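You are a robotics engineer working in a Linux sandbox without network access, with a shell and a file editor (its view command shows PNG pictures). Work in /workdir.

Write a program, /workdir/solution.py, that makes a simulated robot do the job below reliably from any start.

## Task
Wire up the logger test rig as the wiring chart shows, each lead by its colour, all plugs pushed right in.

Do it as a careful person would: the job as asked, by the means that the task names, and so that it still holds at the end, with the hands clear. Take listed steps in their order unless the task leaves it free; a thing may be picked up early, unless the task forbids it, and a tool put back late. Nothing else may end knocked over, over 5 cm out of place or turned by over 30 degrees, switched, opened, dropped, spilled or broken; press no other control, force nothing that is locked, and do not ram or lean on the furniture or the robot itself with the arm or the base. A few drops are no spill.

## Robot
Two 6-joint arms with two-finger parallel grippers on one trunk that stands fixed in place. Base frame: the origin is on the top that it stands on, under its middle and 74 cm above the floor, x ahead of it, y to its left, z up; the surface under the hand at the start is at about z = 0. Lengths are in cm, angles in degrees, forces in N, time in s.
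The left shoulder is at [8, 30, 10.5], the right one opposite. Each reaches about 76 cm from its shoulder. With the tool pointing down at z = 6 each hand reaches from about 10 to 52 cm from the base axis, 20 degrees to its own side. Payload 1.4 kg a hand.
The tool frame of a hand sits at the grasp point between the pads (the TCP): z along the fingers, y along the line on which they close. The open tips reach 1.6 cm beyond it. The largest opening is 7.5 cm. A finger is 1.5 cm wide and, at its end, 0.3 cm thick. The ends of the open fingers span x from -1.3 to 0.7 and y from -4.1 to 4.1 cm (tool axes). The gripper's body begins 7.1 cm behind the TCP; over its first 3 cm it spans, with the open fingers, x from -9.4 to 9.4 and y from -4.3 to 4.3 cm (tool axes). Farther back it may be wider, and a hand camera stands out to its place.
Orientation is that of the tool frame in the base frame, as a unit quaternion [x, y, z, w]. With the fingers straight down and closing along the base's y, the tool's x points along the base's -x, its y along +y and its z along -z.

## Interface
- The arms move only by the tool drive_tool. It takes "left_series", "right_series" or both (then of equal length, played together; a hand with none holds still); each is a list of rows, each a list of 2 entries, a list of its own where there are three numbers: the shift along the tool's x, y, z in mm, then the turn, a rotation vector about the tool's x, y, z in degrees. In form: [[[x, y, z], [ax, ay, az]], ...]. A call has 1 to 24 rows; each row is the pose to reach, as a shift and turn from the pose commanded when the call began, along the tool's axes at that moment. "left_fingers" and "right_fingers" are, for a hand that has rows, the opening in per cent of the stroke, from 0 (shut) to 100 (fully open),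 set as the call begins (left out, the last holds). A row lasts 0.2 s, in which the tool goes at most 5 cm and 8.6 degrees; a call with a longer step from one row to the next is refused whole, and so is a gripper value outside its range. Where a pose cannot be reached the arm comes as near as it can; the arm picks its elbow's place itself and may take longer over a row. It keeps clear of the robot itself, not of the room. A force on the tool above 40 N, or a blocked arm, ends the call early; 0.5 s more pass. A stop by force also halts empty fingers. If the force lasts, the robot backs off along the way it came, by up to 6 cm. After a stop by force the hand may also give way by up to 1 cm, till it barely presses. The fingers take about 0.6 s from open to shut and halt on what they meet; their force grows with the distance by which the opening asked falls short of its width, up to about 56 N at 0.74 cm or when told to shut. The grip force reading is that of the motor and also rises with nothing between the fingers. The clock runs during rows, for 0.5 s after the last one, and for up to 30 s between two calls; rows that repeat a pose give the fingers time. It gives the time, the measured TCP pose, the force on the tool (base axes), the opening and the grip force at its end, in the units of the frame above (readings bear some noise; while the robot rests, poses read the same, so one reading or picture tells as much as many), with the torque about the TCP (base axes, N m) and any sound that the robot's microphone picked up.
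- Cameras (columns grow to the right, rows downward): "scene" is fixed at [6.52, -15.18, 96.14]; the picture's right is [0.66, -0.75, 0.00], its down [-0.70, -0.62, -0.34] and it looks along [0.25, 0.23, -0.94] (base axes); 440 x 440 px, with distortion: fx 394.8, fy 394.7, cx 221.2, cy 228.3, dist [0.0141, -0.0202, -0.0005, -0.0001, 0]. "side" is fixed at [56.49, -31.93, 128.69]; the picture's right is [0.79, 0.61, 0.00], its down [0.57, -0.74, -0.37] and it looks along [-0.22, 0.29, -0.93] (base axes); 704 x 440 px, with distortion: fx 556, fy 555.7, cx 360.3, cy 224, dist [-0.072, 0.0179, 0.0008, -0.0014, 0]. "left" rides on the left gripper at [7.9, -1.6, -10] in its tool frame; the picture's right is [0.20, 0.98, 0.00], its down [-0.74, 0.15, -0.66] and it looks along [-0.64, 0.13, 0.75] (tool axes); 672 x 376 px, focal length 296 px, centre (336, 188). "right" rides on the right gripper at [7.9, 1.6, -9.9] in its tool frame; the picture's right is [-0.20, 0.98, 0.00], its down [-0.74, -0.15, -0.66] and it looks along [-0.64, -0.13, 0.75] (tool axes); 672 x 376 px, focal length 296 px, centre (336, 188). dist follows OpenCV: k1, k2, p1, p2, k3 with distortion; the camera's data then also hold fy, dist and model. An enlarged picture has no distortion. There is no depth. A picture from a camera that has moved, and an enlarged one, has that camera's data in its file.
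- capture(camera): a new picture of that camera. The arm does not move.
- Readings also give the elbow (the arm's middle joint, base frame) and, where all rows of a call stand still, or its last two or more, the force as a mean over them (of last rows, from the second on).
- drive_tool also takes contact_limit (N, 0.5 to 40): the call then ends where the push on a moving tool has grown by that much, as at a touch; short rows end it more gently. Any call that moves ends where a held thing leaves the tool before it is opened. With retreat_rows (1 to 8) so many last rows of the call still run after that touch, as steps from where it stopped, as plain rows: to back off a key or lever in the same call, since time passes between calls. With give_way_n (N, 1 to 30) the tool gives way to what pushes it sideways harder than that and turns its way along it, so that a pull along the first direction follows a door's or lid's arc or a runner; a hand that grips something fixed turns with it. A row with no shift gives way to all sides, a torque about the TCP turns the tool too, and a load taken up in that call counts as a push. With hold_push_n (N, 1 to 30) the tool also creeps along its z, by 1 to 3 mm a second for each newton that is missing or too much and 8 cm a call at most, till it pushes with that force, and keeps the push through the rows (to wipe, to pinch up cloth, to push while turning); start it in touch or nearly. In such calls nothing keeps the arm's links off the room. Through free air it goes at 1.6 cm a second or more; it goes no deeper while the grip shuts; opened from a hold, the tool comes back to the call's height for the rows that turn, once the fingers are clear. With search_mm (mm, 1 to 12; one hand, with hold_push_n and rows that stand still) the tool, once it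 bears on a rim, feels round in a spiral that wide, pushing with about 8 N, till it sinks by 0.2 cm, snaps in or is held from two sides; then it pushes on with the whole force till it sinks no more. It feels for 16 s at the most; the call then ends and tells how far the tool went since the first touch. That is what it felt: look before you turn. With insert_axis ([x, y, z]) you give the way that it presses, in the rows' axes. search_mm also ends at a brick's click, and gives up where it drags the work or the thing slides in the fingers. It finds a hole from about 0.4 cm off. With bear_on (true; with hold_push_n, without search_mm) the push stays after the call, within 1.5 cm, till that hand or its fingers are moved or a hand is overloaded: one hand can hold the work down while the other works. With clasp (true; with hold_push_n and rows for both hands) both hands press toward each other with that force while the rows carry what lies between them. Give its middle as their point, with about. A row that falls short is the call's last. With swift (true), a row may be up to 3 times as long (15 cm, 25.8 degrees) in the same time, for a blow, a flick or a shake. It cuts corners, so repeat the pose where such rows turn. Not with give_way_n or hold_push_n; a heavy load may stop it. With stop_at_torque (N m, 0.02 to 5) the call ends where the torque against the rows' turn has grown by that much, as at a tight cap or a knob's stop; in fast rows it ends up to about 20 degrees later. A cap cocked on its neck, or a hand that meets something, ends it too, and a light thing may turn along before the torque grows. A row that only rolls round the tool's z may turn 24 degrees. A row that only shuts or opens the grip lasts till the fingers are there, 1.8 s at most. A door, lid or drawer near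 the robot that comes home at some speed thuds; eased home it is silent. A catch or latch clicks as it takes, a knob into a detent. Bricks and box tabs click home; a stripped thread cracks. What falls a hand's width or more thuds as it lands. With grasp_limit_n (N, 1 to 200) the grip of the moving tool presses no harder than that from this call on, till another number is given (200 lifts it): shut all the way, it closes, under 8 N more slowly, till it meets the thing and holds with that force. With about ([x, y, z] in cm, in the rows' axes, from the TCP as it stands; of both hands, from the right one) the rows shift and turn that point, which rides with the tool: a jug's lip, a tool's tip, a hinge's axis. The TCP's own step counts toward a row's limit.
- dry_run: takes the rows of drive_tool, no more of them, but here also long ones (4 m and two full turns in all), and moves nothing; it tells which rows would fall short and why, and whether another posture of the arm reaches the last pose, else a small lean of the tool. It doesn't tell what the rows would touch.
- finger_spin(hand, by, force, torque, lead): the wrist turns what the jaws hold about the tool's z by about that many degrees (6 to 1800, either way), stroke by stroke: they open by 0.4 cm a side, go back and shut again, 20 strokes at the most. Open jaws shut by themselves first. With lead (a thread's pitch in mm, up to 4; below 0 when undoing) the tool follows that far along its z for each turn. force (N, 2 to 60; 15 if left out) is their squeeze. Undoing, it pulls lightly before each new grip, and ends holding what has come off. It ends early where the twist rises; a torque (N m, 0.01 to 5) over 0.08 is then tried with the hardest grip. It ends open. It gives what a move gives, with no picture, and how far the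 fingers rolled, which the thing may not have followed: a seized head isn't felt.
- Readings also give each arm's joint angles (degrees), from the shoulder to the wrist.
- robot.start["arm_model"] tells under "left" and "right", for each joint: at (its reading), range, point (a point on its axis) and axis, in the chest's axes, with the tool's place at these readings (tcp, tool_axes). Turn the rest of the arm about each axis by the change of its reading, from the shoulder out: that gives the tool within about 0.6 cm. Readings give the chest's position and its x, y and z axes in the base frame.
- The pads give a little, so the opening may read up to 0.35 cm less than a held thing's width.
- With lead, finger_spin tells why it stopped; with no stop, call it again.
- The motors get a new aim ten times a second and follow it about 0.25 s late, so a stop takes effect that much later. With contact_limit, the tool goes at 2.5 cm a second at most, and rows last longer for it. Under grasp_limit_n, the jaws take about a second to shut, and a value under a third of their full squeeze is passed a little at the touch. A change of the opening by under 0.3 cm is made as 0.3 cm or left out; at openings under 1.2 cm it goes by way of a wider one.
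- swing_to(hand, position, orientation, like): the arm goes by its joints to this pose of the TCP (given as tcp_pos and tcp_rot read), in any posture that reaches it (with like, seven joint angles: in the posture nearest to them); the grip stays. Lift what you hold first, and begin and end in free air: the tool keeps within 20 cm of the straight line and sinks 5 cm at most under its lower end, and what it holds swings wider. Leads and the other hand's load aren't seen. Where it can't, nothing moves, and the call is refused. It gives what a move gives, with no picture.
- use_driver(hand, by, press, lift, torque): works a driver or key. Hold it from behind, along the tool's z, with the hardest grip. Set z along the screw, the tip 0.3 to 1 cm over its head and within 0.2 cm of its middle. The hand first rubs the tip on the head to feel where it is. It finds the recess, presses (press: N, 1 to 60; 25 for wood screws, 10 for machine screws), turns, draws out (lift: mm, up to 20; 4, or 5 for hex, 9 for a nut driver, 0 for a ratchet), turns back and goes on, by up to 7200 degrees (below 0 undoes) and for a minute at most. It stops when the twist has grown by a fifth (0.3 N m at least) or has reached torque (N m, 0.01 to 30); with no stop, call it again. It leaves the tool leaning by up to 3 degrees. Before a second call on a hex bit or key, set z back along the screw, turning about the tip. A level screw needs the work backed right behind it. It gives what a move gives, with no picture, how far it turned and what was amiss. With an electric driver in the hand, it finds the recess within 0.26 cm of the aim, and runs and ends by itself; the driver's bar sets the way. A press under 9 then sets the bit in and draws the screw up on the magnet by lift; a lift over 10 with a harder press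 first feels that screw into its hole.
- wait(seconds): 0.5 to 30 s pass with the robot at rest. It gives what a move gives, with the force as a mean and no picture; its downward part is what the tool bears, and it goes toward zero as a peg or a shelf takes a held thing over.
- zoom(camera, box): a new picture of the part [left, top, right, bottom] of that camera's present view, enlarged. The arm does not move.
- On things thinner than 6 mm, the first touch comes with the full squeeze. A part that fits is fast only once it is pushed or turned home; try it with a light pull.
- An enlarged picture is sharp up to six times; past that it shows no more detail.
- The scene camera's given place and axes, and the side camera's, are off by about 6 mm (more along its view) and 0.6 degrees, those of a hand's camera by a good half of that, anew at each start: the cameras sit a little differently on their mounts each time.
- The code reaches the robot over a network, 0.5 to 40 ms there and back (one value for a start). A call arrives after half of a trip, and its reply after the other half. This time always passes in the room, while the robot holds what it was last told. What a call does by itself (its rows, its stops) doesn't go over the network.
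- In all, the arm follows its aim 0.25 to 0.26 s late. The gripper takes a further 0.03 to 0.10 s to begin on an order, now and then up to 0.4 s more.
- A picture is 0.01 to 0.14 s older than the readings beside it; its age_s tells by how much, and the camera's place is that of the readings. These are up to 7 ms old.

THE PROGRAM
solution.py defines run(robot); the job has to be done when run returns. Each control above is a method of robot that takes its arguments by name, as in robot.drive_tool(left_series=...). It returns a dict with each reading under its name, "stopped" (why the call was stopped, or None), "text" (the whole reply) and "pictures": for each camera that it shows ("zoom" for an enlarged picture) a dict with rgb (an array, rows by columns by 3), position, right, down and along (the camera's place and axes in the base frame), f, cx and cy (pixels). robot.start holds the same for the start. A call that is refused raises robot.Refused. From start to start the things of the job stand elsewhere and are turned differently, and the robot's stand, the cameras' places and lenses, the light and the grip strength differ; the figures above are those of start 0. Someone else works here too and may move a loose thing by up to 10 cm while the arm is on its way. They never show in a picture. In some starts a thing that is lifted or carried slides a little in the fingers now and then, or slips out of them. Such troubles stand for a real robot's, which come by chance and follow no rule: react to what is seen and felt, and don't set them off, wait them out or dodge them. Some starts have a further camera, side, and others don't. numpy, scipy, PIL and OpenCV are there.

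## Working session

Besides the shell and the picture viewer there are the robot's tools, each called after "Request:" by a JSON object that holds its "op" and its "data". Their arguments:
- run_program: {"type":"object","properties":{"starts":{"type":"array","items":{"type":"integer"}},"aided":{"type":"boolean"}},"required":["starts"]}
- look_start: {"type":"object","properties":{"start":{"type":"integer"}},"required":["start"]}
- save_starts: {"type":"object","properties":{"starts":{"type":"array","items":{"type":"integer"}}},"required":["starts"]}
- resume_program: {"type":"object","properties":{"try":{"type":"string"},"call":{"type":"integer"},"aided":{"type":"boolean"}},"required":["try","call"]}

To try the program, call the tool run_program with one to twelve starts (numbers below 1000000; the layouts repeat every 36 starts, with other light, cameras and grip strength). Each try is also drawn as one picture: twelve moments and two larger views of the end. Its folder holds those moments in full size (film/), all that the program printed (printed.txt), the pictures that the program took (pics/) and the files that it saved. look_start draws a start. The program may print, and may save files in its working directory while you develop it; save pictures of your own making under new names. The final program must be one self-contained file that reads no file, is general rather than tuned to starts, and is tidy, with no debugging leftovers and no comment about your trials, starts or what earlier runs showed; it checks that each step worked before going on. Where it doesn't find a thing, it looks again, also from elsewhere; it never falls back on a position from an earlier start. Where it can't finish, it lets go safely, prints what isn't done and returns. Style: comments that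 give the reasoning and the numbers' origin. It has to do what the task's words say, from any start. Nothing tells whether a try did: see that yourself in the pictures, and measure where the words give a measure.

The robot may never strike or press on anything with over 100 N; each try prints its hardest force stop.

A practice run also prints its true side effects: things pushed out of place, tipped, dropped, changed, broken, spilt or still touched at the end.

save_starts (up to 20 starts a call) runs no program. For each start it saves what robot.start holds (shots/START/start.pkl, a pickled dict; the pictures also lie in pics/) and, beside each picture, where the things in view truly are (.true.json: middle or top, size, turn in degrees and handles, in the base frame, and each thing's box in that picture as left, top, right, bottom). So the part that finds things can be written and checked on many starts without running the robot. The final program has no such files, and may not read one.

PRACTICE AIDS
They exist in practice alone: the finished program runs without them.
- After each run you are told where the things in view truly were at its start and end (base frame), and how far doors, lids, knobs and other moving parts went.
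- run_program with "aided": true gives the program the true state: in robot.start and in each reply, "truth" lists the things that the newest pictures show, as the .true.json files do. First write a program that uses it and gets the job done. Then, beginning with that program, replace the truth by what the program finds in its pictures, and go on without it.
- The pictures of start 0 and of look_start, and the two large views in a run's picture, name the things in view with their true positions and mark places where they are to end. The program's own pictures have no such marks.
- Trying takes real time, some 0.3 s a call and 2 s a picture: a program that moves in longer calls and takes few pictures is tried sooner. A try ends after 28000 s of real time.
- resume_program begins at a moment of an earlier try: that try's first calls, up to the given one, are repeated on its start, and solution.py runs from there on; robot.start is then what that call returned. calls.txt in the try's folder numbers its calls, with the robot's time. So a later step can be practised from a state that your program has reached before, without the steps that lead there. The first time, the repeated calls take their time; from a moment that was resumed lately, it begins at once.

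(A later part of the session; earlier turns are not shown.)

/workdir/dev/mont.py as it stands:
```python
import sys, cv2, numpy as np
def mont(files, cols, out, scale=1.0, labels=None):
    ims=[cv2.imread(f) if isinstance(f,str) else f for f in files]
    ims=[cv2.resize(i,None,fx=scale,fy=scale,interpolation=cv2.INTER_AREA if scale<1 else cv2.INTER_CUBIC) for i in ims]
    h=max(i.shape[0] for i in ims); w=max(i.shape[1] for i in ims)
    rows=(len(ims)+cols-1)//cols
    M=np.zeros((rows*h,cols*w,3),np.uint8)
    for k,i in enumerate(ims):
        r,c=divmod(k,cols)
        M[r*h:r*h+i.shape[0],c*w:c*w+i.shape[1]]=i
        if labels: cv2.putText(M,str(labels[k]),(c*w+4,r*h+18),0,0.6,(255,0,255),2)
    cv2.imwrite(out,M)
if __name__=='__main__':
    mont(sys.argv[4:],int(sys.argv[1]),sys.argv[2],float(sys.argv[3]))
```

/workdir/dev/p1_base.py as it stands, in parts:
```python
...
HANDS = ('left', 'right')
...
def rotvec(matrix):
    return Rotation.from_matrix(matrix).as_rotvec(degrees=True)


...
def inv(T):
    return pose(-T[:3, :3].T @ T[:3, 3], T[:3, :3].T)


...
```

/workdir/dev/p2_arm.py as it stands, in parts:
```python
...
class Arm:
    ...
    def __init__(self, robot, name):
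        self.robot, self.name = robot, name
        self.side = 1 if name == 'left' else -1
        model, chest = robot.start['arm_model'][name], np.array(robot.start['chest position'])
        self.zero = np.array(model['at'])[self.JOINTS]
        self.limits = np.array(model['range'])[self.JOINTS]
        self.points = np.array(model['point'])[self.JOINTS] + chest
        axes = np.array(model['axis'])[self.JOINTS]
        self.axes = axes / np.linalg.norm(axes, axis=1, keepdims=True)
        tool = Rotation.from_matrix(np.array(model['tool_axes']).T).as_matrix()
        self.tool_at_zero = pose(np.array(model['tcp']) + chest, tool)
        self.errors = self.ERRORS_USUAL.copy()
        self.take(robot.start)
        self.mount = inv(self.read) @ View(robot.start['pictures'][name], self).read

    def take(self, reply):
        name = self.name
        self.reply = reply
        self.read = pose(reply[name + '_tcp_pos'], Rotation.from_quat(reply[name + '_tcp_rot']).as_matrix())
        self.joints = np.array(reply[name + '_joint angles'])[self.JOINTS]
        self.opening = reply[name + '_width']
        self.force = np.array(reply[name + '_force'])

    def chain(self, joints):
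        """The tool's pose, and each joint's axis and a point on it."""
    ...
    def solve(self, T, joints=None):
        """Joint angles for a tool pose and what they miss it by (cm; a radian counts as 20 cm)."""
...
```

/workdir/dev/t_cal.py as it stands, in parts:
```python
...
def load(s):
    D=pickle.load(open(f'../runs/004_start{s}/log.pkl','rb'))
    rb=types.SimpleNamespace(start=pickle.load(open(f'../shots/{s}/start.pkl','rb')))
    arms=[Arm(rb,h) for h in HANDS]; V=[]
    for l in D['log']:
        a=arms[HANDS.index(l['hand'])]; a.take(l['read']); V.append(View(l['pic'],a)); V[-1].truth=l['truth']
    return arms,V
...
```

```bash
cd /workdir/dev; cat p3_rig.py rec.py show.py
```

```text
# ---------------------------------------------------------------------------------------------
# Finding the rig, and the arms' errors with it
# ---------------------------------------------------------------------------------------------

FRONT_SCALE = 16        # px per cm at which the rig's front is searched


def ring_pattern(levels, radius, blur):
    """A round pattern whose brightness is given as (out to this radius, level) pairs."""
    half = int(radius * FRONT_SCALE)
    fine = (np.arange(-4 * half - 2, 4 * half + 2) + 0.5) / (4 * FRONT_SCALE)
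    distance = np.hypot(*np.meshgrid(fine, fine))
    pattern = np.select([distance < reach for reach, _ in levels], [level for _, level in levels])
    pattern = cv2.resize(pattern.astype(np.float32), (2 * half + 1,) * 2, interpolation=cv2.INTER_AREA)
    return cv2.GaussianBlur(pattern, (0, 0), blur * FRONT_SCALE)


def socket_pattern(on_white, blur, size=1.0):
    """A black disc of radius 0.78 with a bright rim, and a bright ring round the 0.22 hole."""
    levels = [(0.22, 0.1), (0.30, 0.6), (0.78, 0.0), (0.87, 0.8), (9, 0.9 if on_white else 0.2)]
    return ring_pattern([(reach * size, level) for reach, level in levels], 1.15 * size, blur)


def front_picture(view, rig, top, bottom):
    """Grey picture of the plane of the rig's front, and the base-frame point of a pixel in it."""
    origin = apply(rig, [0, 45, top])
    across, down = -rig[:3, 1] / FRONT_SCALE, -rig[:3, 2] / FRONT_SCALE
    grey = cv2.cvtColor(view.rgb, cv2.COLOR_RGB2GRAY).astype(np.float32)
    # Smoothed to the search's own scale, so that thin rings do not fall between its pixels.
    nearest = abs(apply(inv(rig), view.T[:3, 3])[0]) + 3
    grey = cv2.GaussianBlur(grey, (0, 0), max(0.3, 0.4 * view.f / nearest / FRONT_SCALE))
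    flat = view.flatten(grey, origin, across, down, (90 * FRONT_SCALE, int((top - bottom) * FRONT_SCALE)))
    return flat, lambda column, row: origin + column * across + row * down


def peak(scores, row, column):
    """Place of a maximum to a fraction of a pixel, from a parabola through its neighbours."""
    def vertex(a, b, c):
        return 0.5 * (a - c) / min(a - 2 * b + c, -1e-6)
    return column + vertex(*scores[row, column - 1:column + 2]), row + vertex(*scores[row - 1:row + 2, column])


def socket_candidates(view):
    """Pixels that look like sockets on an upright front somewhere ahead of the robot."""
    reach = view.T[0, 3] + 25       # any plane will do: a wrong one only changes the sockets' size
    flat, place = front_picture(view, pose([reach, view.T[1, 3], 0]), 16, -10)
    best = np.zeros(flat.shape, np.float32)
    for size, on_white in itertools.product((0.65, 0.75, 0.87, 1.0, 1.15, 1.32, 1.52), (False, True)):
        pattern = socket_pattern(on_white, 0.06, size)
        half = len(pattern) // 2
        scores = cv2.matchTemplate(flat, pattern, cv2.TM_CCOEFF_NORMED)
        best = np.maximum(best, np.pad(scores, half))
    rows, columns = np.nonzero((best == ndimage.maximum_filter(best, 21)) & (best > 0.6))
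    pixels = view.project(np.array([place(c, r) for r, c in zip(rows, columns)]).reshape(-1, 3))
    return pixels[view.inside(pixels, 5)]


def match_row(view):
    """Names the sockets in a picture by their uneven spacing; gives [(index, pixel)].

    Rays through sockets, cut at the sockets' height, give the row as seen from above, but for a
    scale and a turn that come of the camera's unknown error.
    """
    pixels = socket_candidates(view)
    rays = np.c_[(pixels - view.centre) / view.f, np.ones(len(pixels))] @ view.T[:3, :3].T
    keep = rays[:, 2] < -0.1
    pixels, rays = pixels[keep], rays[keep]
    spots = (view.T[:3, 3] + rays * ((SOCKET_Z - view.T[2, 3]) / rays[:, 2:])) @ [1, 1j, 0]
    row = LANDMARKS[:len(SOCKETS), 1]
    ranked = {}
    for a, b in itertools.permutations(range(len(spots)), 2):
        span = spots[a] - spots[b]
        if abs(span) < 8 or abs(np.angle(span / 1j, deg=True)) > 30:
            continue
        along = (spots - spots[b]) / span
        on_line = np.flatnonzero(np.abs(along.imag) * abs(span) < 0.5)
        for i, j in itertools.combinations(range(len(row)), 2):
            if len(on_line) >= 6 and 0.75 < abs(span) / (row[i] - row[j]) < 1.3:
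                gaps = np.abs((row[j] + along[on_line].real * (row[i] - row[j]))[:, None] - row)
                hits = {int(gap.argmin()): k for k, gap in zip(on_line, gaps) if gap.min() < 0.45}
                ranked[tuple(sorted(hits.items()))] = len(hits)
    if not ranked:
        return []
    best = max(ranked, key=ranked.get)
    rivals = [count for hits, count in ranked.items() if len(set(hits) & set(best)) < 2]
    if len(best) < 7 or len(best) <= max(rivals, default=0):
        return []
    return [(index, pixels[k]) for index, k in best]


def find_landmarks(view, rig, within):
    """Sockets and screws no farther than `within` from where they are expected: [(index, pixel)]."""
    top = SOCKET_Z + 3.5
    flat, place = front_picture(view, rig, top, SCREW_Z - 3.5)
    found = []
    for index, mark in enumerate(LANDMARKS):
        point = apply(rig, mark)
        ray = point - view.T[:3, 3]
        distance = np.linalg.norm(ray)
        facing = ray @ rig[:3, 0] / distance
        if facing < 0.45 or not view.inside(view.project(point), 1.2 * view.f / distance):
            continue
        blur = max(0.04, 0.6 * distance / view.f)       # the lens spreads a point over about a pixel
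        if index < len(SOCKETS):
            pattern, least = socket_pattern(index < 2, blur), 0.72
        else:
            pattern, least = ring_pattern([(0.24, 1.0), (9, 0.0)], 0.45, blur), 0.8
        half = len(pattern) // 2
        reach = half + int(within * FRONT_SCALE) + 1
        column, row = round((45 - mark[1]) * FRONT_SCALE), round((top - mark[2]) * FRONT_SCALE)
        scores = cv2.matchTemplate(flat[row - reach:row + reach + 1, column - reach:column + reach + 1],
                                   pattern, cv2.TM_CCOEFF_NORMED)
        r, c = np.unravel_index(scores.argmax(), scores.shape)
        if scores[r, c] > least and 0 < min(r, c) and max(r, c) < len(scores) - 1:
            c, r = peak(scores, r, c)
            found.append((index, view.project(place(column - reach + half + c, row - reach + half + r))))
    return found


class Calibration:
    """Fits the rig's place and both arms' errors to every sighting of the rig's landmarks."""
    # Play in the joints leaves each picture off by this much (degrees), mostly at the base joint.
    PLAY = np.array([0.15, 0.04, 0.04, 0.05, 0.05, 0.05])

    def __init__(self, arms):
        self.arms = arms
        self.place = None       # x, y and heading of the rig
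        self.sightings = []

    @property
    def rig(self):
        return self.rig_at(self.place)

    @staticmethod
    def rig_at(place):
        return pose([place[0], place[1], 0], rot([0, 0, place[2]]))

    def residuals(self, view, found, place, errors):
        marks = apply(self.rig_at(place), LANDMARKS[[index for index, _ in found]])
        return (view.project(marks, view.arm.true_camera(view, errors)) - [pixel for _, pixel in found]).ravel()

    def linearise(self, view, found):
        """Residuals, and their slopes by the rig's place and by the errors of the view's arm."""
        values = np.r_[self.place, view.arm.errors]
        base = self.residuals(view, found, values[:3], values[3:])
        nudged = values + 1e-3 * np.eye(len(values))
        slopes = np.array([self.residuals(view, found, v[:3], v[3:]) - base for v in nudged]).T / 1e-3
        return base, slopes

    def weights(self, view, found, base, slopes, noise):
        """Inverse covariance of a view's residuals: pixel noise plus play, outliers counting less."""
        play = slopes[:, 3:9] * self.PLAY
        spread = np.full(len(base), max(noise, 0.015 * view.f / 15))
        for _ in range(3):
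            W = np.linalg.inv(np.diag(spread ** 2) + play @ play.T)
            own = np.linalg.norm((spread ** 2 * (W @ base)).reshape(-1, 2), axis=1).repeat(2)
            spread = np.maximum(spread, own / 2)
        return W

    def fit(self, rounds=1, noise=0.3):
        for _ in range(rounds):
            size = len(Arm.ERRORS_USUAL)
            prior = np.r_[np.full(3, 1e-4), np.tile(Arm.ERRORS_SPREAD ** -2, 2)]
            H = np.diag(prior)
            g = prior * np.r_[np.zeros(3), np.concatenate([arm.errors - Arm.ERRORS_USUAL for arm in self.arms])]
            for view, found in self.sightings:
                base, slopes = self.linearise(view, found)
                W = self.weights(view, found, base, slopes, noise)
                own = np.r_[0:3, 3 + size * self.arms.index(view.arm) + np.arange(size)]
                H[np.ix_(own, own)] += slopes.T @ W @ slopes
                g[own] += slopes.T @ W @ base
            step = -np.linalg.solve(H, g)
            self.place = self.place + step[:3]
            for arm, change in zip(self.arms, step[3:].reshape(2, size)):
                arm.errors = arm.errors + change
        for view, _ in self.sightings:
            view.T = view.arm.true_camera(view)

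    def start_with(self, view):
        """The first sight of the rig by an arm, which needs no guess of where it is."""
        found = match_row(view)
        if not found:
            return False
        if self.place is None:
            self.place = np.r_[view.T[:2, 3] + [25, 0], 0]
        self.sightings.append((view, found))
        self.fit(3, noise=100)
        self.fit(3, noise=2)
        self.sightings.pop()
        return self.add(view, 0.8)

    def add(self, view, within):
        found = find_landmarks(view, self.rig, within)
        if len(found) < 3:
            return False
        self.sightings.append((view, found))
        self.fit(1, noise=3)
        self.fit(2)
        return True


# ---- development only: records every call
class _Rec:
    def __init__(s, robot):
        s._r, s.start, s.Refused, s.log = robot, robot.start, robot.Refused, []
    def __getattr__(s, name):
        def call(**kw):
            try:
                r = getattr(s._r, name)(**kw)
            except s.Refused as e:
                s.log.append((name, kw, 'refused: %s' % e)); raise
            s.log.append((name, kw, r))
            return r
        return call
_run = run
def run(robot):
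    import pickle, gzip, traceback
    rec = _Rec(robot)
    globals()['_REC'] = rec
    try:
        _run(rec)
    except Exception:
        traceback.print_exc(); print(traceback.format_exc()[-1500:])
    finally:
        pickle.dump(dict(start=robot.start, log=rec.log, notes=globals().get('_NOTES')), open('log.pkl', 'wb'))
import pickle,sys,cv2,numpy as np
from mont import mont
def pics(run):
    D=pickle.load(open(f'../runs/{run}/log.pkl','rb')); out=[]
    for i,(n,kw,r) in enumerate(D['log']):
        if isinstance(r,dict):
            for c,p in r.get('pictures',{}).items(): out.append((i+1,p))
    return out
if __name__=='__main__':
    P=pics(sys.argv[1]); cols=int(sys.argv[2]); sc=float(sys.argv[3])
    if len(sys.argv)>4:
        a=sys.argv[4]
        if ':' in a: lo,hi=map(int,a.split(':')); P=[p for p in P if lo<=p[0]<=hi]
        else: w=set(map(int,a.split(','))); P=[p for p in P if p[0] in w]
    print([p[0] for p in P])
    mont([p[1]['rgb'][...,::-1].copy() for p in P],cols,'v/a.png',sc,[p[0] for p in P])
```

```bash
cd /workdir/dev; cat x1.py x2.py x3.py t_cal.py t_dims2.py errmodel2.py mont.py; ls ../runs/005_start0 ../runs/007_start1; cat ../runs/005_start0/calls.txt | head -60
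```

```text
np.set_printoptions(precision=2,suppress=True,linewidth=170)
_NOTES=[]
def settle(arm,T,n=3,**kw):
    out=[]
    for k in range(n):
        arm.move(T,**kw); e=arm.tool[:3,3]-T[:3,3]; out.append(np.r_[e*10,rotvec(arm.tool[:3,:3]@T[:3,:3].T)])
    print('settle',' | '.join(str(o[:3].round(1)) for o in out),out[-1][3:],'F',arm.force)
def run(robot):
    arms=[Arm(robot,h) for h in HANDS]; C=Calibration(arms); L=arms[0]
    L.move(pose([34,26,14],tool_axes(0,20)),pose([30,6,20],tool_axes(0,25))); print(C.start_with(L.look()))
    for p,yaw,t in (([33,10,8],-20,30),([33,20,7],10,30),([34,28,13],0,15)):
        L.move(pose(p,tool_axes(yaw,t))); print(C.add(L.look(),1.5),C.place)
    plugs=[t for t in robot.start['truth'] if t['name']=='red patch plug']
    GRIP=np.array([-0.1,0,1.0])
    for n,name in enumerate(CHART['red']):
        r=robot.capture(camera='left'); plugs=[t for t in r['truth'] if t['name']=='red patch plug' and t['centre'][2]<2]
        pl=plugs[0]; yaw=pl['yaw']+90; print(pl)
        c=np.array(pl['centre'])+rot([0,0,yaw])@[-0.2,0,0]
        R=tool_axes(yaw,30); G=pose(c-R@GRIP,R)
        L.move(shifted(G,[0,0,7]),opening=3.0); C.add(L.look(),1.0)
        settle(L,shifted(G,[0,0,2]),2); L.look([252,90,420,184])
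        settle(L,G,3,step=1); L.look([252,90,420,184])
        L.move(L.tool,opening=0); L.move(L.tool); print('width',L.opening,L.reply['left_gripper_force'],L.force); L.look([252,90,420,184])
        L.move(shifted(G,[0,0,5])); L.look([252,90,420,184]); L.look()
        R=tool_axes(C.place[2],30); ax=C.rig[:3,0]
        S=pose(apply(C.rig,[-1.3,SOCKETS[name],SOCKET_Z])-R@GRIP,R)
        L.move(shifted(S,-4*ax+[0,0,1]),shifted(S,-2.2*ax)); C.add(L.look(),1.0)
        S=pose(apply(C.rig,[-1.3,SOCKETS[name],SOCKET_Z])-R@GRIP,R)
        settle(L,shifted(S,-2.0*ax),3); L.look([224,80,448,206]); L.look([280,110,392,173])
        a=(L.tool[:3,:3].T@ax).tolist()
        L.drive([[[0,0,0],[0,0,0]]]*4,hold_push_n=20,search_mm=5,insert_axis=a); print(L.reply['text'].split('right_tcp')[0].split('left_elbow')[1],L.reply['stopped'],L.reply['text'].split('chest axes')[1][55:],L.reply['time_s'])
        print('in rig',apply(inv(C.rig),apply(L.tool,GRIP))-[0,SOCKETS[name],SOCKET_Z],L.force); L.look([224,80,448,206])
        L.move(L.tool,opening=2.6); L.look([224,80,448,206])
        L.move(shifted(L.tool,[-2,0,5])); L.look(); 
    robot.zoom(camera='scene',box=[110,90,290,270])


np.set_printoptions(precision=2,suppress=True,linewidth=170)
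_NOTES=[]
def run(robot):
    arms=[Arm(robot,h) for h in HANDS]; C=Calibration(arms); L=arms[0]
    L.move(pose([34,26,14],tool_axes(0,20)),pose([30,6,20],tool_axes(0,25))); C.start_with(L.look())
    for p,yaw,t in (([33,10,8],-20,30),([33,20,7],10,30)):
        L.move(pose(p,tool_axes(yaw,t))); C.add(L.look(),1.5)
    rng=np.random.default_rng(1)
    for y in (12,-5):
        T=pose(apply(C.rig,[-8,y,7]),tool_axes(0,30)); L.move(T,opening=0)
        q=Rotation.from_matrix(T[:3,:3]).as_quat()
        L.take(robot.swing_to(hand='left',position=T[:3,3].tolist(),orientation=q.tolist())); aim=T
        def go(A,n=2,hold=2,tag=''):
            nonlocal aim
            D=inv(aim)@A; rv=rotvec(D[:3,:3])
            rows=[[(10*D[:3,3]*min(k,n)/n).tolist(),(rv*min(k,n)/n).tolist()] for k in range(1,n+1+hold)]
            st=L.drive(rows); aim=A
            _NOTES.append(dict(tag=tag,aim=A,read=L.read,joints=L.joints,reply=L.reply,stopped=st))
            if st: print(st)
        for k in range(24):
            s=[1,0.3,0.1][k%3]
            go(pose((T if s==1 else aim)[:3,3]+rng.normal(0,s,3),rot(rng.normal(0,s,3))@(T if s==1 else aim)[:3,:3]),tag='rand')
        T=pose(apply(C.rig,[-4,y if y<0 else 8.5,4.5]),tool_axes(0,30)); go(T,4,tag='go')
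        for k in range(10): go(shifted(aim,[0.2,0,0]),1,tag='creep')
        T=aim
        q0=L.solve(T,L.joints)[0]; _,axes,pts=L.chain(q0); tau=np.cross(axes,T[:3,3]-pts)[:,0]/100
        K=np.array([80,80,80,10,10,10])
        for F in (3,6,9,12,15,18,12,6,0):
            go(L.chain(q0+np.degrees(tau*F/K))[0],3,3,tag='push%d'%F); print(F,L.read[:3,3],rotvec(L.read[:3,:3]@T[:3,:3].T),L.reply.get('left_mean force'))
        go(shifted(T,[-5,0,3]),3,tag='go')


def run(robot):
    arms=[Arm(robot,h) for h in HANDS]
    for a in arms:
        a.move(pose([24,a.side*16,7],tool_axes(0,5)))
        for w in (7.5,3.0,1.2):
            a.move(a.tool,opening=w); a.move(a.tool)
            a.look([210,100,462,242])
import pickle,sys,time,types
exec(''.join(open(f).read() for f in('p1_base.py','p2_arm.py','p3_rig.py')))
np.set_printoptions(precision=2,suppress=True,linewidth=170)
from mont import mont
def load(s):
    D=pickle.load(open(f'../runs/004_start{s}/log.pkl','rb'))
    rb=types.SimpleNamespace(start=pickle.load(open(f'../shots/{s}/start.pkl','rb')))
    arms=[Arm(rb,h) for h in HANDS]; V=[]
    for l in D['log']:
        a=arms[HANDS.index(l['hand'])]; a.take(l['read']); V.append(View(l['pic'],a)); V[-1].truth=l['truth']
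    return arms,V
if __name__=='__main__':
  for s in (0,5,12):
    arms,V=load(s); C=Calibration(arms); t=time.time()
    print([len(match_row(v)) for v in V if v.f<300][:15],time.time()-t)
    for i in (12,32): print(C.start_with(V[i]),C.place,len(C.sightings[-1][1]))
    for i,v in enumerate(V):
        if i in(12,32): continue
        v.T=v.arm.true_camera(v); f=find_landmarks(v,C.rig,1.2)
        e=C.residuals(v,f,C.place,v.arm.errors) if f else np.zeros(1)
        print(len(f),'%.1f'%np.sqrt(np.mean(e**2)),end=' | ')
        C.add(v,1.2)
    print(C.place,time.time()-t)
    for a in arms: print(a.errors)
    print([round(float(np.sqrt(np.mean(C.residuals(v,f,C.place,v.arm.errors)**2))),1) for v,f in C.sightings])
    pickle.dump(dict(place=C.place,errors=[a.errors for a in arms],sight=[(V.index(v),f) for v,f in C.sightings]),open(f'cal{s}.pkl','wb'))
from t_dims import *
from scipy.optimize import least_squares
def edges(d,T,cam,roll=0):
    Lb,r,Lc,rc0,rc1,Lp,rp=d
    c=apply(inv(T),cam); a=np.radians(np.arange(7)*60+roll); H=np.c_[np.zeros(7),r*np.cos(a),r*np.sin(a)]; B=H-[Lb,0,0]
    n=(H[:-1]+H[1:])/2; vis=((c-n)*n).sum(1)>0; S=[]
    for i in range(6):
        if vis[i] or vis[i-1]: S.append((H[i],B[i],10))
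        if vis[i] or c[0]>0: S.append((H[i],H[i+1],4))
        if vis[i]: S.append((B[i],B[i+1],4))
    ph=np.arctan2(c[2],c[1])
    for sg in(1,-1):
        e=np.array([0,np.cos(ph+sg*np.pi/2),np.sin(ph+sg*np.pi/2)])
        S.append((e*rc0*.5+e*rc1*.5-[Lb+Lc/2,0,0],e*rc1-[Lb+Lc,0,0],4))
        S.append((e*rc0-[Lb,0,0],e*rc0*.5+e*rc1*.5-[Lb+Lc/2,0,0],2))
        S.append((e*rp+[Lp-0.55,0,0],e*rp+[Lp-rp,0,0],2))
    P=np.concatenate([a+(b-a)*((np.arange(k)+.5)/k)[:,None] for a,b,k in S]); D=np.concatenate([np.tile((b-a)/np.linalg.norm(b-a),(k,1)) for a,b,k in S])
    # tip
    w=np.cross(c-[Lp,0,0],[1,0,0]); w/=np.linalg.norm(w); u=np.cross(w,c-[Lp,0,0]); u/=np.linalg.norm(u); u*=np.sign(u[0])
    P=np.vstack([P,[[Lp-rp,0,0]+u*rp]*2]); D=np.vstack([D,w,w])
    # cone end arc
    t=ph+np.radians([-50,-25,0,25,50]); P=np.vstack([P,np.c_[np.full(5,-Lb-Lc),rc1*np.cos(t),rc1*np.sin(t)]]); D=np.vstack([D,np.c_[np.zeros(5),-np.sin(t),np.cos(t)]])
    return P,D
def grads(v,s):
    im=cv2.GaussianBlur(v.rgb.astype(np.float32),(0,0),s); return np.dstack([cv2.Sobel(im,-1,1,0)/8*s,cv2.Sobel(im,-1,0,1)/8*s])
def score(v,G,T,P,D):
    u=v.project(apply(T,P)); t=v.project(apply(T,P+.01*D))-u; t/=np.linalg.norm(t,axis=1,keepdims=True)
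    g=np.stack([ndimage.map_coordinates(G[...,k],u.T[::-1],order=1) for k in range(6)],1)
    gn=np.linalg.norm(g[:,:3]*t[:,1:]-g[:,3:]*t[:,:1],axis=1); return np.sqrt(gn+1).mean()
if __name__=='__main__':
  d0=np.array([2.6,.693,.95,.42,.28,1.35,.19]); out={}
  for s,sh in ((0,[0,-1.2,0]),(5,[0,-1.5,0]),(12,[0,0.5,0])):
    arms,V=load(s); c=pickle.load(open(f'cal{s}.pkl','rb')); S=pickle.load(open(f'sfm{s}b.pkl','rb')); idx=[i for i,v in enumerate(V) if v.f<300]
    for i,v in enumerate(V):
        k=idx.index(i if i in idx else i-1); v.T=pose(S['t'][k],S['R'][k])
    # SfM frame -> rig frame by the landmarks
    obs=[(V[i],j,p) for i,f in c['sight'] for j,p in f]
    mk=lambda x:pose(x[:3],rot(x[3:6]))
    r=least_squares(lambda x:np.concatenate([v.project(apply(mk(x),LANDMARKS[j]*x[6]))-p for v,j,p in obs]),np.r_[c['place'][:2],-.8,0,0,c['place'][2],1],loss='cauchy',f_scale=.2)
    print(r.x,np.median(np.abs(r.fun)))
    for v in V:
        T=inv(mk(r.x))@v.T; T[:3,3]/=r.x[6]; v.T=T
    W=Calibration.rig_at(c['place']); res=[]
    G={}
    for th in V[0].truth:
        if 'plug' not in th['name'] or 'black' in th['name']: continue
        R=rot([0,0,th['yaw']+90]); T0=inv(W)@pose(np.array(th['centre'])+R@[1.1,0,0]+sh,R)
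        vs=[i for i,v in enumerate(V) if v.inside(v.project(T0[:3,3]),15*v.f/296).all() and v.project(T0[:3,3])[1]<(125 if v.f<300 else 190)]
        vs=sorted(vs,key=lambda i:np.linalg.norm(V[i].T[:3,3]-T0[:3,3])/V[i].f)[:6]
        if len(vs)<3: continue
        f=lambda x:T0@pose(x[:3],rot([0,0,x[3]*10]))
        x=np.zeros(4)
        for b in (.25,.1,.03):
            Gs=[grads(V[i],max(.7,b*V[i].f/18)) for i in vs]; E=[edges(d0,f(x),V[i].T[:3,3]) for i in vs]
            if b==.25:
                cand=[np.array([a,bb,0,0]) for a in np.arange(-1.2,1.3,.3) for bb in np.arange(-1,1.1,.25)]
                x=max(cand,key=lambda x:sum(score(V[i],g,f(x),*e) for i,g,e in zip(vs,Gs,E)))
            x=minimize(lambda x:-sum(score(V[i],g,f(x),*e) for i,g,e in zip(vs,Gs,E)),x,method='Nelder-Mead',options=dict(initial_simplex=np.vstack([x,x+b*np.eye(4)]),xatol=.003,fatol=1e-3)).x
        if V[vs[0]].f>300:
            z=np.r_[x,d0]; z=minimize(lambda z:-sum(score(V[i],g,f(z[:4]),*edges(z[4:],f(z[:4]),V[i].T[:3,3])) for i,g in zip(vs[:4],Gs)),z,method='Powell',bounds=[(a-b,a+b) for a,b in zip(z,[.2,.2,.1,.2,.3,.05,.3,.08,.08,.3,.05])],options=dict(xtol=.005,ftol=1e-4,maxfev=900)).x
            print(th['name'],f(z[:4])[:3,3],z[4:])
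        res.append((f(x)[:3,3],np.array(th['centre'])+R@[1.1,0,0]))
    A=np.array([a for a,b in res]);B=np.array([b for a,b in res])
    r=least_squares(lambda x:(apply(Calibration.rig_at(x),A)-B)[:,:2].ravel(),c['place'],loss='soft_l1',f_scale=.05); print('true place',r.x,'cal',c['place'],r.fun,'z',A[:,2])
    out[s]=dict(place=r.x,T=[Calibration.rig_at(r.x)@v.T for v in V])
  pickle.dump(out,open('trueposes.pkl','wb'))
from t_cal import *
from scipy.optimize import least_squares
from errmodel_g import gtorque
from kin import Kin
TP=pickle.load(open('trueposes.pkl','rb'))
for s in (0,5,12):
  arms,V=load(s); S=pickle.load(open(f'sfm{s}.pkl','rb')); idx=[i for i,v in enumerate(V) if v.f<300]
  for a in arms:
    k=Kin(a.robot.start,a.name)
    I=[i for n,i in enumerate(idx) if V[i].arm is a and S['n'][n]>35]
    G={i:gtorque(k,V[i].joints) for i in I}
    sg={i:np.sign(V[i].joints-(V[i-1].joints if V[i-1].f<300 else V[i-2].joints)) if i not in(0,20) else np.sign(V[i].joints-a.zero) for i in I}
    for mode in ('sag play','sag play base','sag play len','sag play gain'):
        def res(x,full=False):
            out=[]
            for i in I:
                v=V[i]; dq=x[:6].copy()+x[12:18]*G[i]+x[18:24]*sg[i]*(np.abs(G[i])<0.15)
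                if 'gain' in mode: dq+=x[30:36]*(v.joints-a.zero)/100
                read,axes,pts=a.chain(v.joints); T=a.chain(v.joints+dq)[0]@inv(read)@v.read@pose(x[9:12],rot(x[6:9]))
                if 'base' in mode: T=pose(pts[0])@pose(x[24:27],rot(np.r_[x[27:29],0]))@pose(-pts[0])@T
                if 'len' in mode: T=shifted(T,x[24]*(pts[2]-pts[1])/26+x[25]*(pts[3]-pts[2])/25)
                Tt=TP[s]['T'][i]; out.append(np.r_[rotvec(Tt[:3,:3]@T[:3,:3].T),Tt[:3,3]-T[:3,3]])
            out=np.array(out)
            if full: return out
            return np.r_[(out/[.05,.05,.05,.03,.03,.03]).ravel(),x*np.r_[np.ones(6)/2,np.ones(3)/0.35,np.ones(3)/0.3,np.ones(6)/.2,np.ones(6)/.2,np.ones(6)/.5,np.ones(6)/1]]
        r=least_squares(res,np.zeros(36),loss='soft_l1'); o=res(r.x,True)
        print(s,a.name,mode,'cost %.0f'%r.cost,np.sqrt((o**2).mean(0)),r.x[24:29] if 'gain' not in mode else r.x[30:])
        if mode=='sag play': print('     dq',r.x[:6],'cam',r.x[6:12],'sag',r.x[12:18],'play',r.x[18:24])
import sys, cv2, numpy as np
def mont(files, cols, out, scale=1.0, labels=None):
    ims=[cv2.imread(f) if isinstance(f,str) else f for f in files]
    ims=[cv2.resize(i,None,fx=scale,fy=scale,interpolation=cv2.INTER_AREA if scale<1 else cv2.INTER_CUBIC) for i in ims]
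    h=max(i.shape[0] for i in ims); w=max(i.shape[1] for i in ims)
    rows=(len(ims)+cols-1)//cols
    M=np.zeros((rows*h,cols*w,3),np.uint8)
    for k,i in enumerate(ims):
        r,c=divmod(k,cols)
        M[r*h:r*h+i.shape[0],c*w:c*w+i.shape[1]]=i
        if labels: cv2.putText(M,str(labels[k]),(c*w+4,r*h+18),0,0.6,(255,0,255),2)
    cv2.imwrite(out,M)
if __name__=='__main__':
    mont(sys.argv[4:],int(sys.argv[1]),sys.argv[2],float(sys.argv[3]))
../runs/005_start0:
calls.txt
film
film.png
log.pkl
pics
printed.txt
solution.py

../runs/007_start1:
calls.txt
film
film.png
log.pkl
pics
printed.txt
solution.py
1 3.1 s drive_tool
2 3.1 s capture
3 5.1 s drive_tool
4 5.1 s capture
5 6.9 s drive_tool
6 6.9 s capture
7 8.4 s drive_tool
8 8.4 s capture
9 8.5 s capture
10 9.8 s drive_tool
11 9.8 s capture
12 11.0 s drive_tool
13 11.9 s drive_tool
14 11.9 s zoom
15 13.1 s drive_tool
16 14.0 s drive_tool
17 14.9 s drive_tool
18 14.9 s zoom
19 16.0 s drive_tool
20 16.9 s drive_tool
21 16.9 s zoom
22 18.1 s drive_tool
23 18.1 s zoom
24 18.1 s capture
25 19.6 s drive_tool
26 19.6 s capture
27 20.6 s drive_tool
28 21.5 s drive_tool
29 22.4 s drive_tool
30 22.4 s zoom
31 22.4 s zoom
32 32.1 s drive_tool
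33 32.1 s zoom
34 33.2 s drive_tool
35 33.2 s zoom
36 34.4 s drive_tool
37 34.4 s capture
38 34.4 s capture
39 35.5 s drive_tool
40 35.5 s capture
41 36.7 s drive_tool
42 37.6 s drive_tool
43 37.6 s zoom
44 39.0 s drive_tool
45 39.9 s drive_tool
46 40.8 s drive_tool
47 40.8 s zoom
48 46.5 s drive_tool
49 47.5 s drive_tool
50 47.5 s zoom
51 48.6 s drive_tool
52 48.6 s zoom
53 48.6 s capture
54 50.9 s drive_tool
55 50.9 s capture
56 52.0 s drive_tool
57 52.9 s drive_tool
58 53.8 s drive_tool
59 53.8 s zoom
60 53.8 s zoom
```

View /workdir/start0/pics/000_side.png

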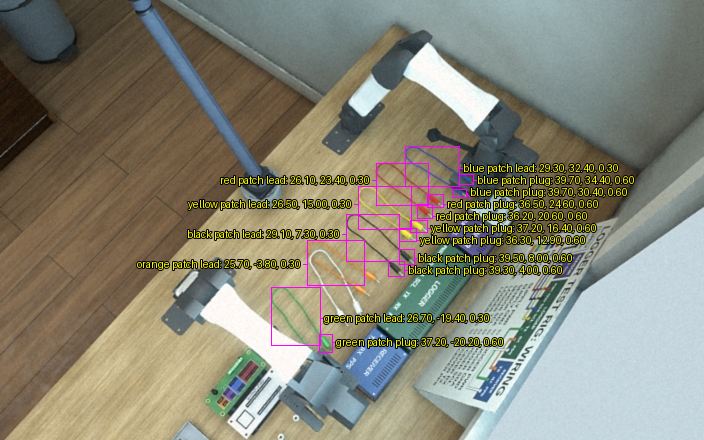

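```bash
cd /workdir/dev; python show.py 005_start0 3 0.8 8:38; cp v/a.png v/b.png; python show.py 007_start1 3 0.8
```

```text
[8, 9, 11, 14, 18, 21, 23, 24, 26, 30, 31, 33, 35, 37, 38]
[4, 7, 10, 14, 17, 20]
```

View /workdir/dev/v/b.png

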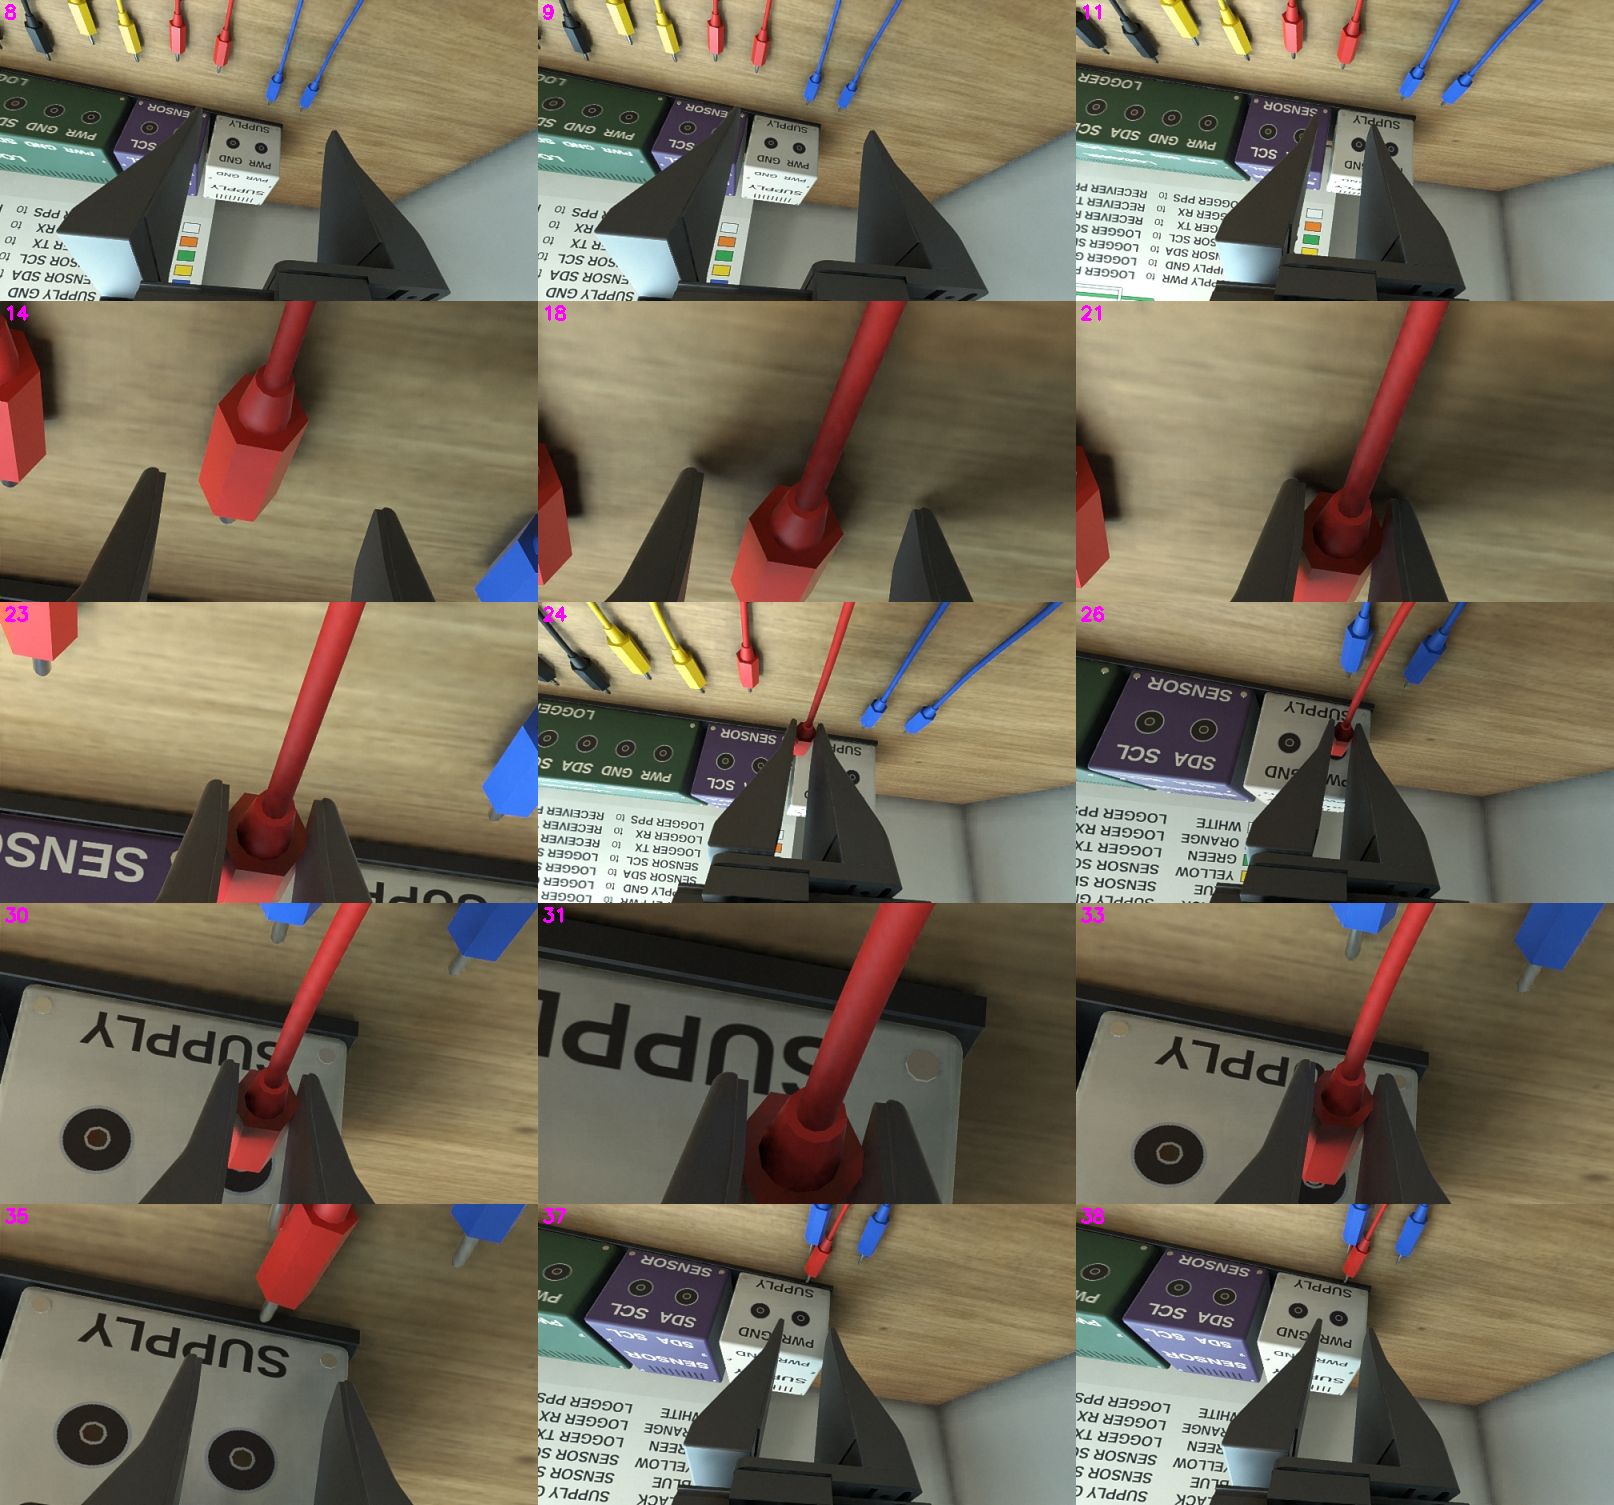

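View /workdir/dev/v/a.png

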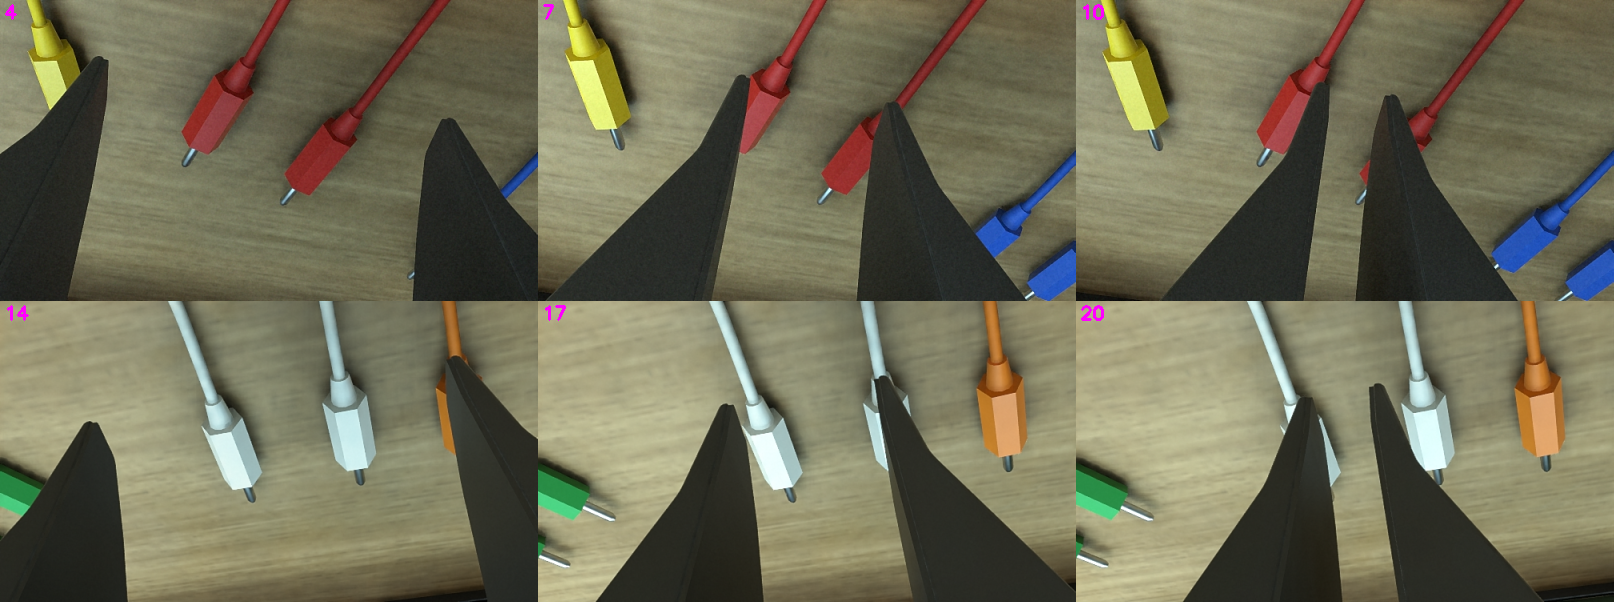

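```bash
cd /workdir/dev; cat > t_k.py <<'E'
from t_cal import *
for s in (0,5,12):
    D=pickle.load(open(f'../runs/004_start{s}/log.pkl','rb'))
    arms,V=load(s); out=[];mm=[]
    for l,v in zip(D['log'],V):
        a=arms[HANDS.index(l['hand'])]; a.take(l['read'])
        T=a.chain(a.joints)[0]; q,m=a.solve(a.read,a.joints)
        out.append(np.r_[T[:3,3]-a.read[:3,3],rotvec(T[:3,:3]@a.read[:3,:3].T),q-a.joints])
        M=inv(a.read)@v.read; mm.append(np.r_[M[:3,3],rotvec(M[:3,:3])])
    out=np.array(out); print(np.abs(out).max(0), out.std(0)); mm=np.array(mm); print(mm[:20].mean(0),mm[:20].std(0),mm[20:].mean(0))
l=D['log'][3]; print({k:v for k,v in l['pic'].items() if k!='rgb'}); print(arms[0].robot.start['arm_model']['left']); print(arms[0].robot.start['chest position'],arms[0].robot.start['chest axes'])
D=pickle.load(open(f'../runs/006_start0/log.pkl','rb'))
print({k:v for k,v in D['log'][-2][2].items() if k not in('truth',)})
E
python t_k.py; cat t_fric.py
```

```text
[0.05 0.06 0.08 0.12 0.14 0.14 0.1  0.17 0.17 0.1  0.18 0.18] [0.03 0.02 0.03 0.05 0.06 0.07 0.05 0.05 0.06 0.05 0.07 0.07]
[  7.91  -1.59  -9.85 -34.45 -27.9   74.7 ] [0.02 0.02 0.02 0.06 0.06 0.03] [  7.93   1.67  -9.97 -29.6  -36.17  96.83]
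[0.05 0.05 0.07 0.14 0.15 0.15 0.11 0.12 0.15 0.17 0.14 0.14] [0.02 0.02 0.03 0.06 0.07 0.07 0.05 0.05 0.07 0.07 0.07 0.06]
[  7.9   -1.61  -9.84 -34.34 -27.96  74.59] [0.02 0.02 0.01 0.05 0.04 0.04] [  7.9    1.69  -9.96 -29.5  -36.26  96.73]
[0.06 0.07 0.04 0.1  0.14 0.13 0.12 0.18 0.2  0.18 0.13 0.15] [0.02 0.02 0.02 0.06 0.06 0.07 0.05 0.06 0.07 0.07 0.06 0.06]
[  7.94  -1.69  -9.87 -34.52 -28.03  74.68] [0.02 0.01 0.01 0.04 0.04 0.06] [  7.85   1.62  -9.93 -29.67 -36.29  96.81]
{'position': array([20.89, 12.53,  9.47]), 'right': array([-0.17,  0.98, -0.1 ]), 'down': array([0.31, 0.15, 0.94]), 'along': array([ 0.93,  0.13, -0.33]), 'f': 296.5, 'cx': 336.0, 'cy': 188.0, 'age_s': 0.033}
{'at': [0.49, 25.24, 0.0, 76.08, 79.56, 89.69, 0.56], 'range': [[-148.0, 173.0], [-88.0, 118.0], [0.0, 0.0], [2.0, 175.0], [-88.0, 88.0], [2.0, 178.0], [-118.0, 118.0]], 'point': [[6.0, 30.0, -4.09], [8.0, 29.98, 0.0], [8.0, 29.98, 0.0], [19.25, 29.88, 23.88], [44.45, 29.67, 24.96], [48.29, 29.64, 17.5], [44.29, 29.65, 14.03]], 'axis': [[0.0, 0.0, -1.0], [0.0086, 1.0, 0.0], [0.0, 0.0, 0.0], [0.0086, 1.0, 0.0], [0.0086, 1.0, 0.0], [0.9998, -0.0086, -0.0153], [0.0153, 0.0054, 0.9999]], 'slides': [False, False, False, False, False, False, False], 'tcp': [39.69, 29.57, 1.0], 'tool_axes': [[-0.9999, -0.0012, 0.0153], [-0.0013, 1.0, -0.0053], [-0.0153, -0.0054, -0.9999]]}
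[0.02, -0.01, 10.51] [[1.0, 0.0, 0.0], [0.0, 1.0, 0.0], [0.0, 0.0, 1.0]]
{'stopped': None, 'text': "time_s: 132.7\nleft_tcp_pos: [43.07, -3.46, 4.9]\nleft_tcp_rot: [0.006, 0.966, 0.003, 0.257]\nleft_force: [-3.1, 1.9, 0.1]\nleft_mean force: [-2.44, 1.19, 0.44]\nleft_ft_torque: [-0.05, -0.15, 0.02]\nleft_width: 0.0\nleft_gripper_force: 37.4\nleft_joint angles: [45.8, 40.0, 0.0, 69.1, 49.3, 111.0, 41.0]\nleft_elbow: [19.18, 16.4, 30.68]\nright_tcp_pos: [39.8, -29.62, 12.05]\nright_tcp_rot: [-0.002, 1.0, 0.004, -0.013]\nright_force: [0.5, 0.0, 0.3]\nright_mean force: [0.02, -0.1, -0.22]\nright_ft_torque: [0.0, 0.02, -0.02]\nright_width: 7.51\nright_gripper_force: 0.0\nright_joint angles: [0.4, 26.2, 0.0, 73.6, 81.7, 89.6, 0.2]\nright_elbow: [19.6, -29.89, 34.2]\nleft joints allow a turn about the tool's z of: [160.0, -70.0]\nchest position: [-0.01, 0.0, 10.51]\nchest axes: [[1.0, 0.0, 0.0], [0.0, 1.0, 0.0], [0.0, 0.0, 1.0]]", 'time_s': 132.7, 'left_tcp_pos': [43.07, -3.46, 4.9], 'left_tcp_rot': [0.006, 0.966, 0.003, 0.257], 'left_force': [-3.1, 1.9, 0.1], 'left_mean force': [-2.44, 1.19, 0.44], 'left_ft_torque': [-0.05, -0.15, 0.02], 'left_width': 0.0, 'left_gripper_force': 37.4, 'left_joint angles': [45.8, 40.0, 0.0, 69.1, 49.3, 111.0, 41.0], 'left_elbow': [19.18, 16.4, 30.68], 'right_tcp_pos': [39.8, -29.62, 12.05], 'right_tcp_rot': [-0.002, 1.0, 0.004, -0.013], 'right_force': [0.5, 0.0, 0.3], 'right_mean force': [0.02, -0.1, -0.22], 'right_ft_torque': [0.0, 0.02, -0.02], 'right_width': 7.51, 'right_gripper_force': 0.0, 'right_joint angles': [0.4, 26.2, 0.0, 73.6, 81.7, 89.6, 0.2], 'right_elbow': [19.6, -29.89, 34.2], "left joints allow a turn about the tool's z of": [160.0, -70.0], 'chest position': [-0.01, 0.0, 10.51], 'chest axes': [[1.0, 0.0, 0.0], [0.0, 1.0, 0.0], [0.0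, 0.0, 1.0]], 'pictures': {}}
from t_cal import *
for s in (0,12):
    D=pickle.load(open(f'../runs/006_start{s}/log.pkl','rb')); a=Arm(types.SimpleNamespace(start=D['start']),'left')
    prev=None; rows=[]
    for n in D['notes']:
        qa=a.solve(n['aim'],n['joints'])[0]; qm=a.solve(n['read'],n['joints'])[0]
        if prev is not None and n['tag'] in('rand','creep'): rows.append(np.r_[qa-prev[0],qm-prev[1],qa-qm,qm-n['joints']])
        prev=qa,qm
    R=np.array(rows)
    if s==0:
        for r in R[:16]: print(r[:6],r[6:12],r[12:18])
    print('fk vs joints',R[:,18:].mean(0),R[:,18:].std(0))
    for j in range(6):
        up=R[:,6+j]>0.15; dn=R[:,6+j]<-0.15; up[23:33]=False; up[-10:]=False; dn[23:33]=False; dn[-10:]=False
        print(j,'up lag %.2f+-%.2f  down %.2f+-%.2f'%(R[up,12+j].mean(),R[up,12+j].std(),R[dn,12+j].mean(),R[dn,12+j].std()),up.sum(),dn.sum())
```

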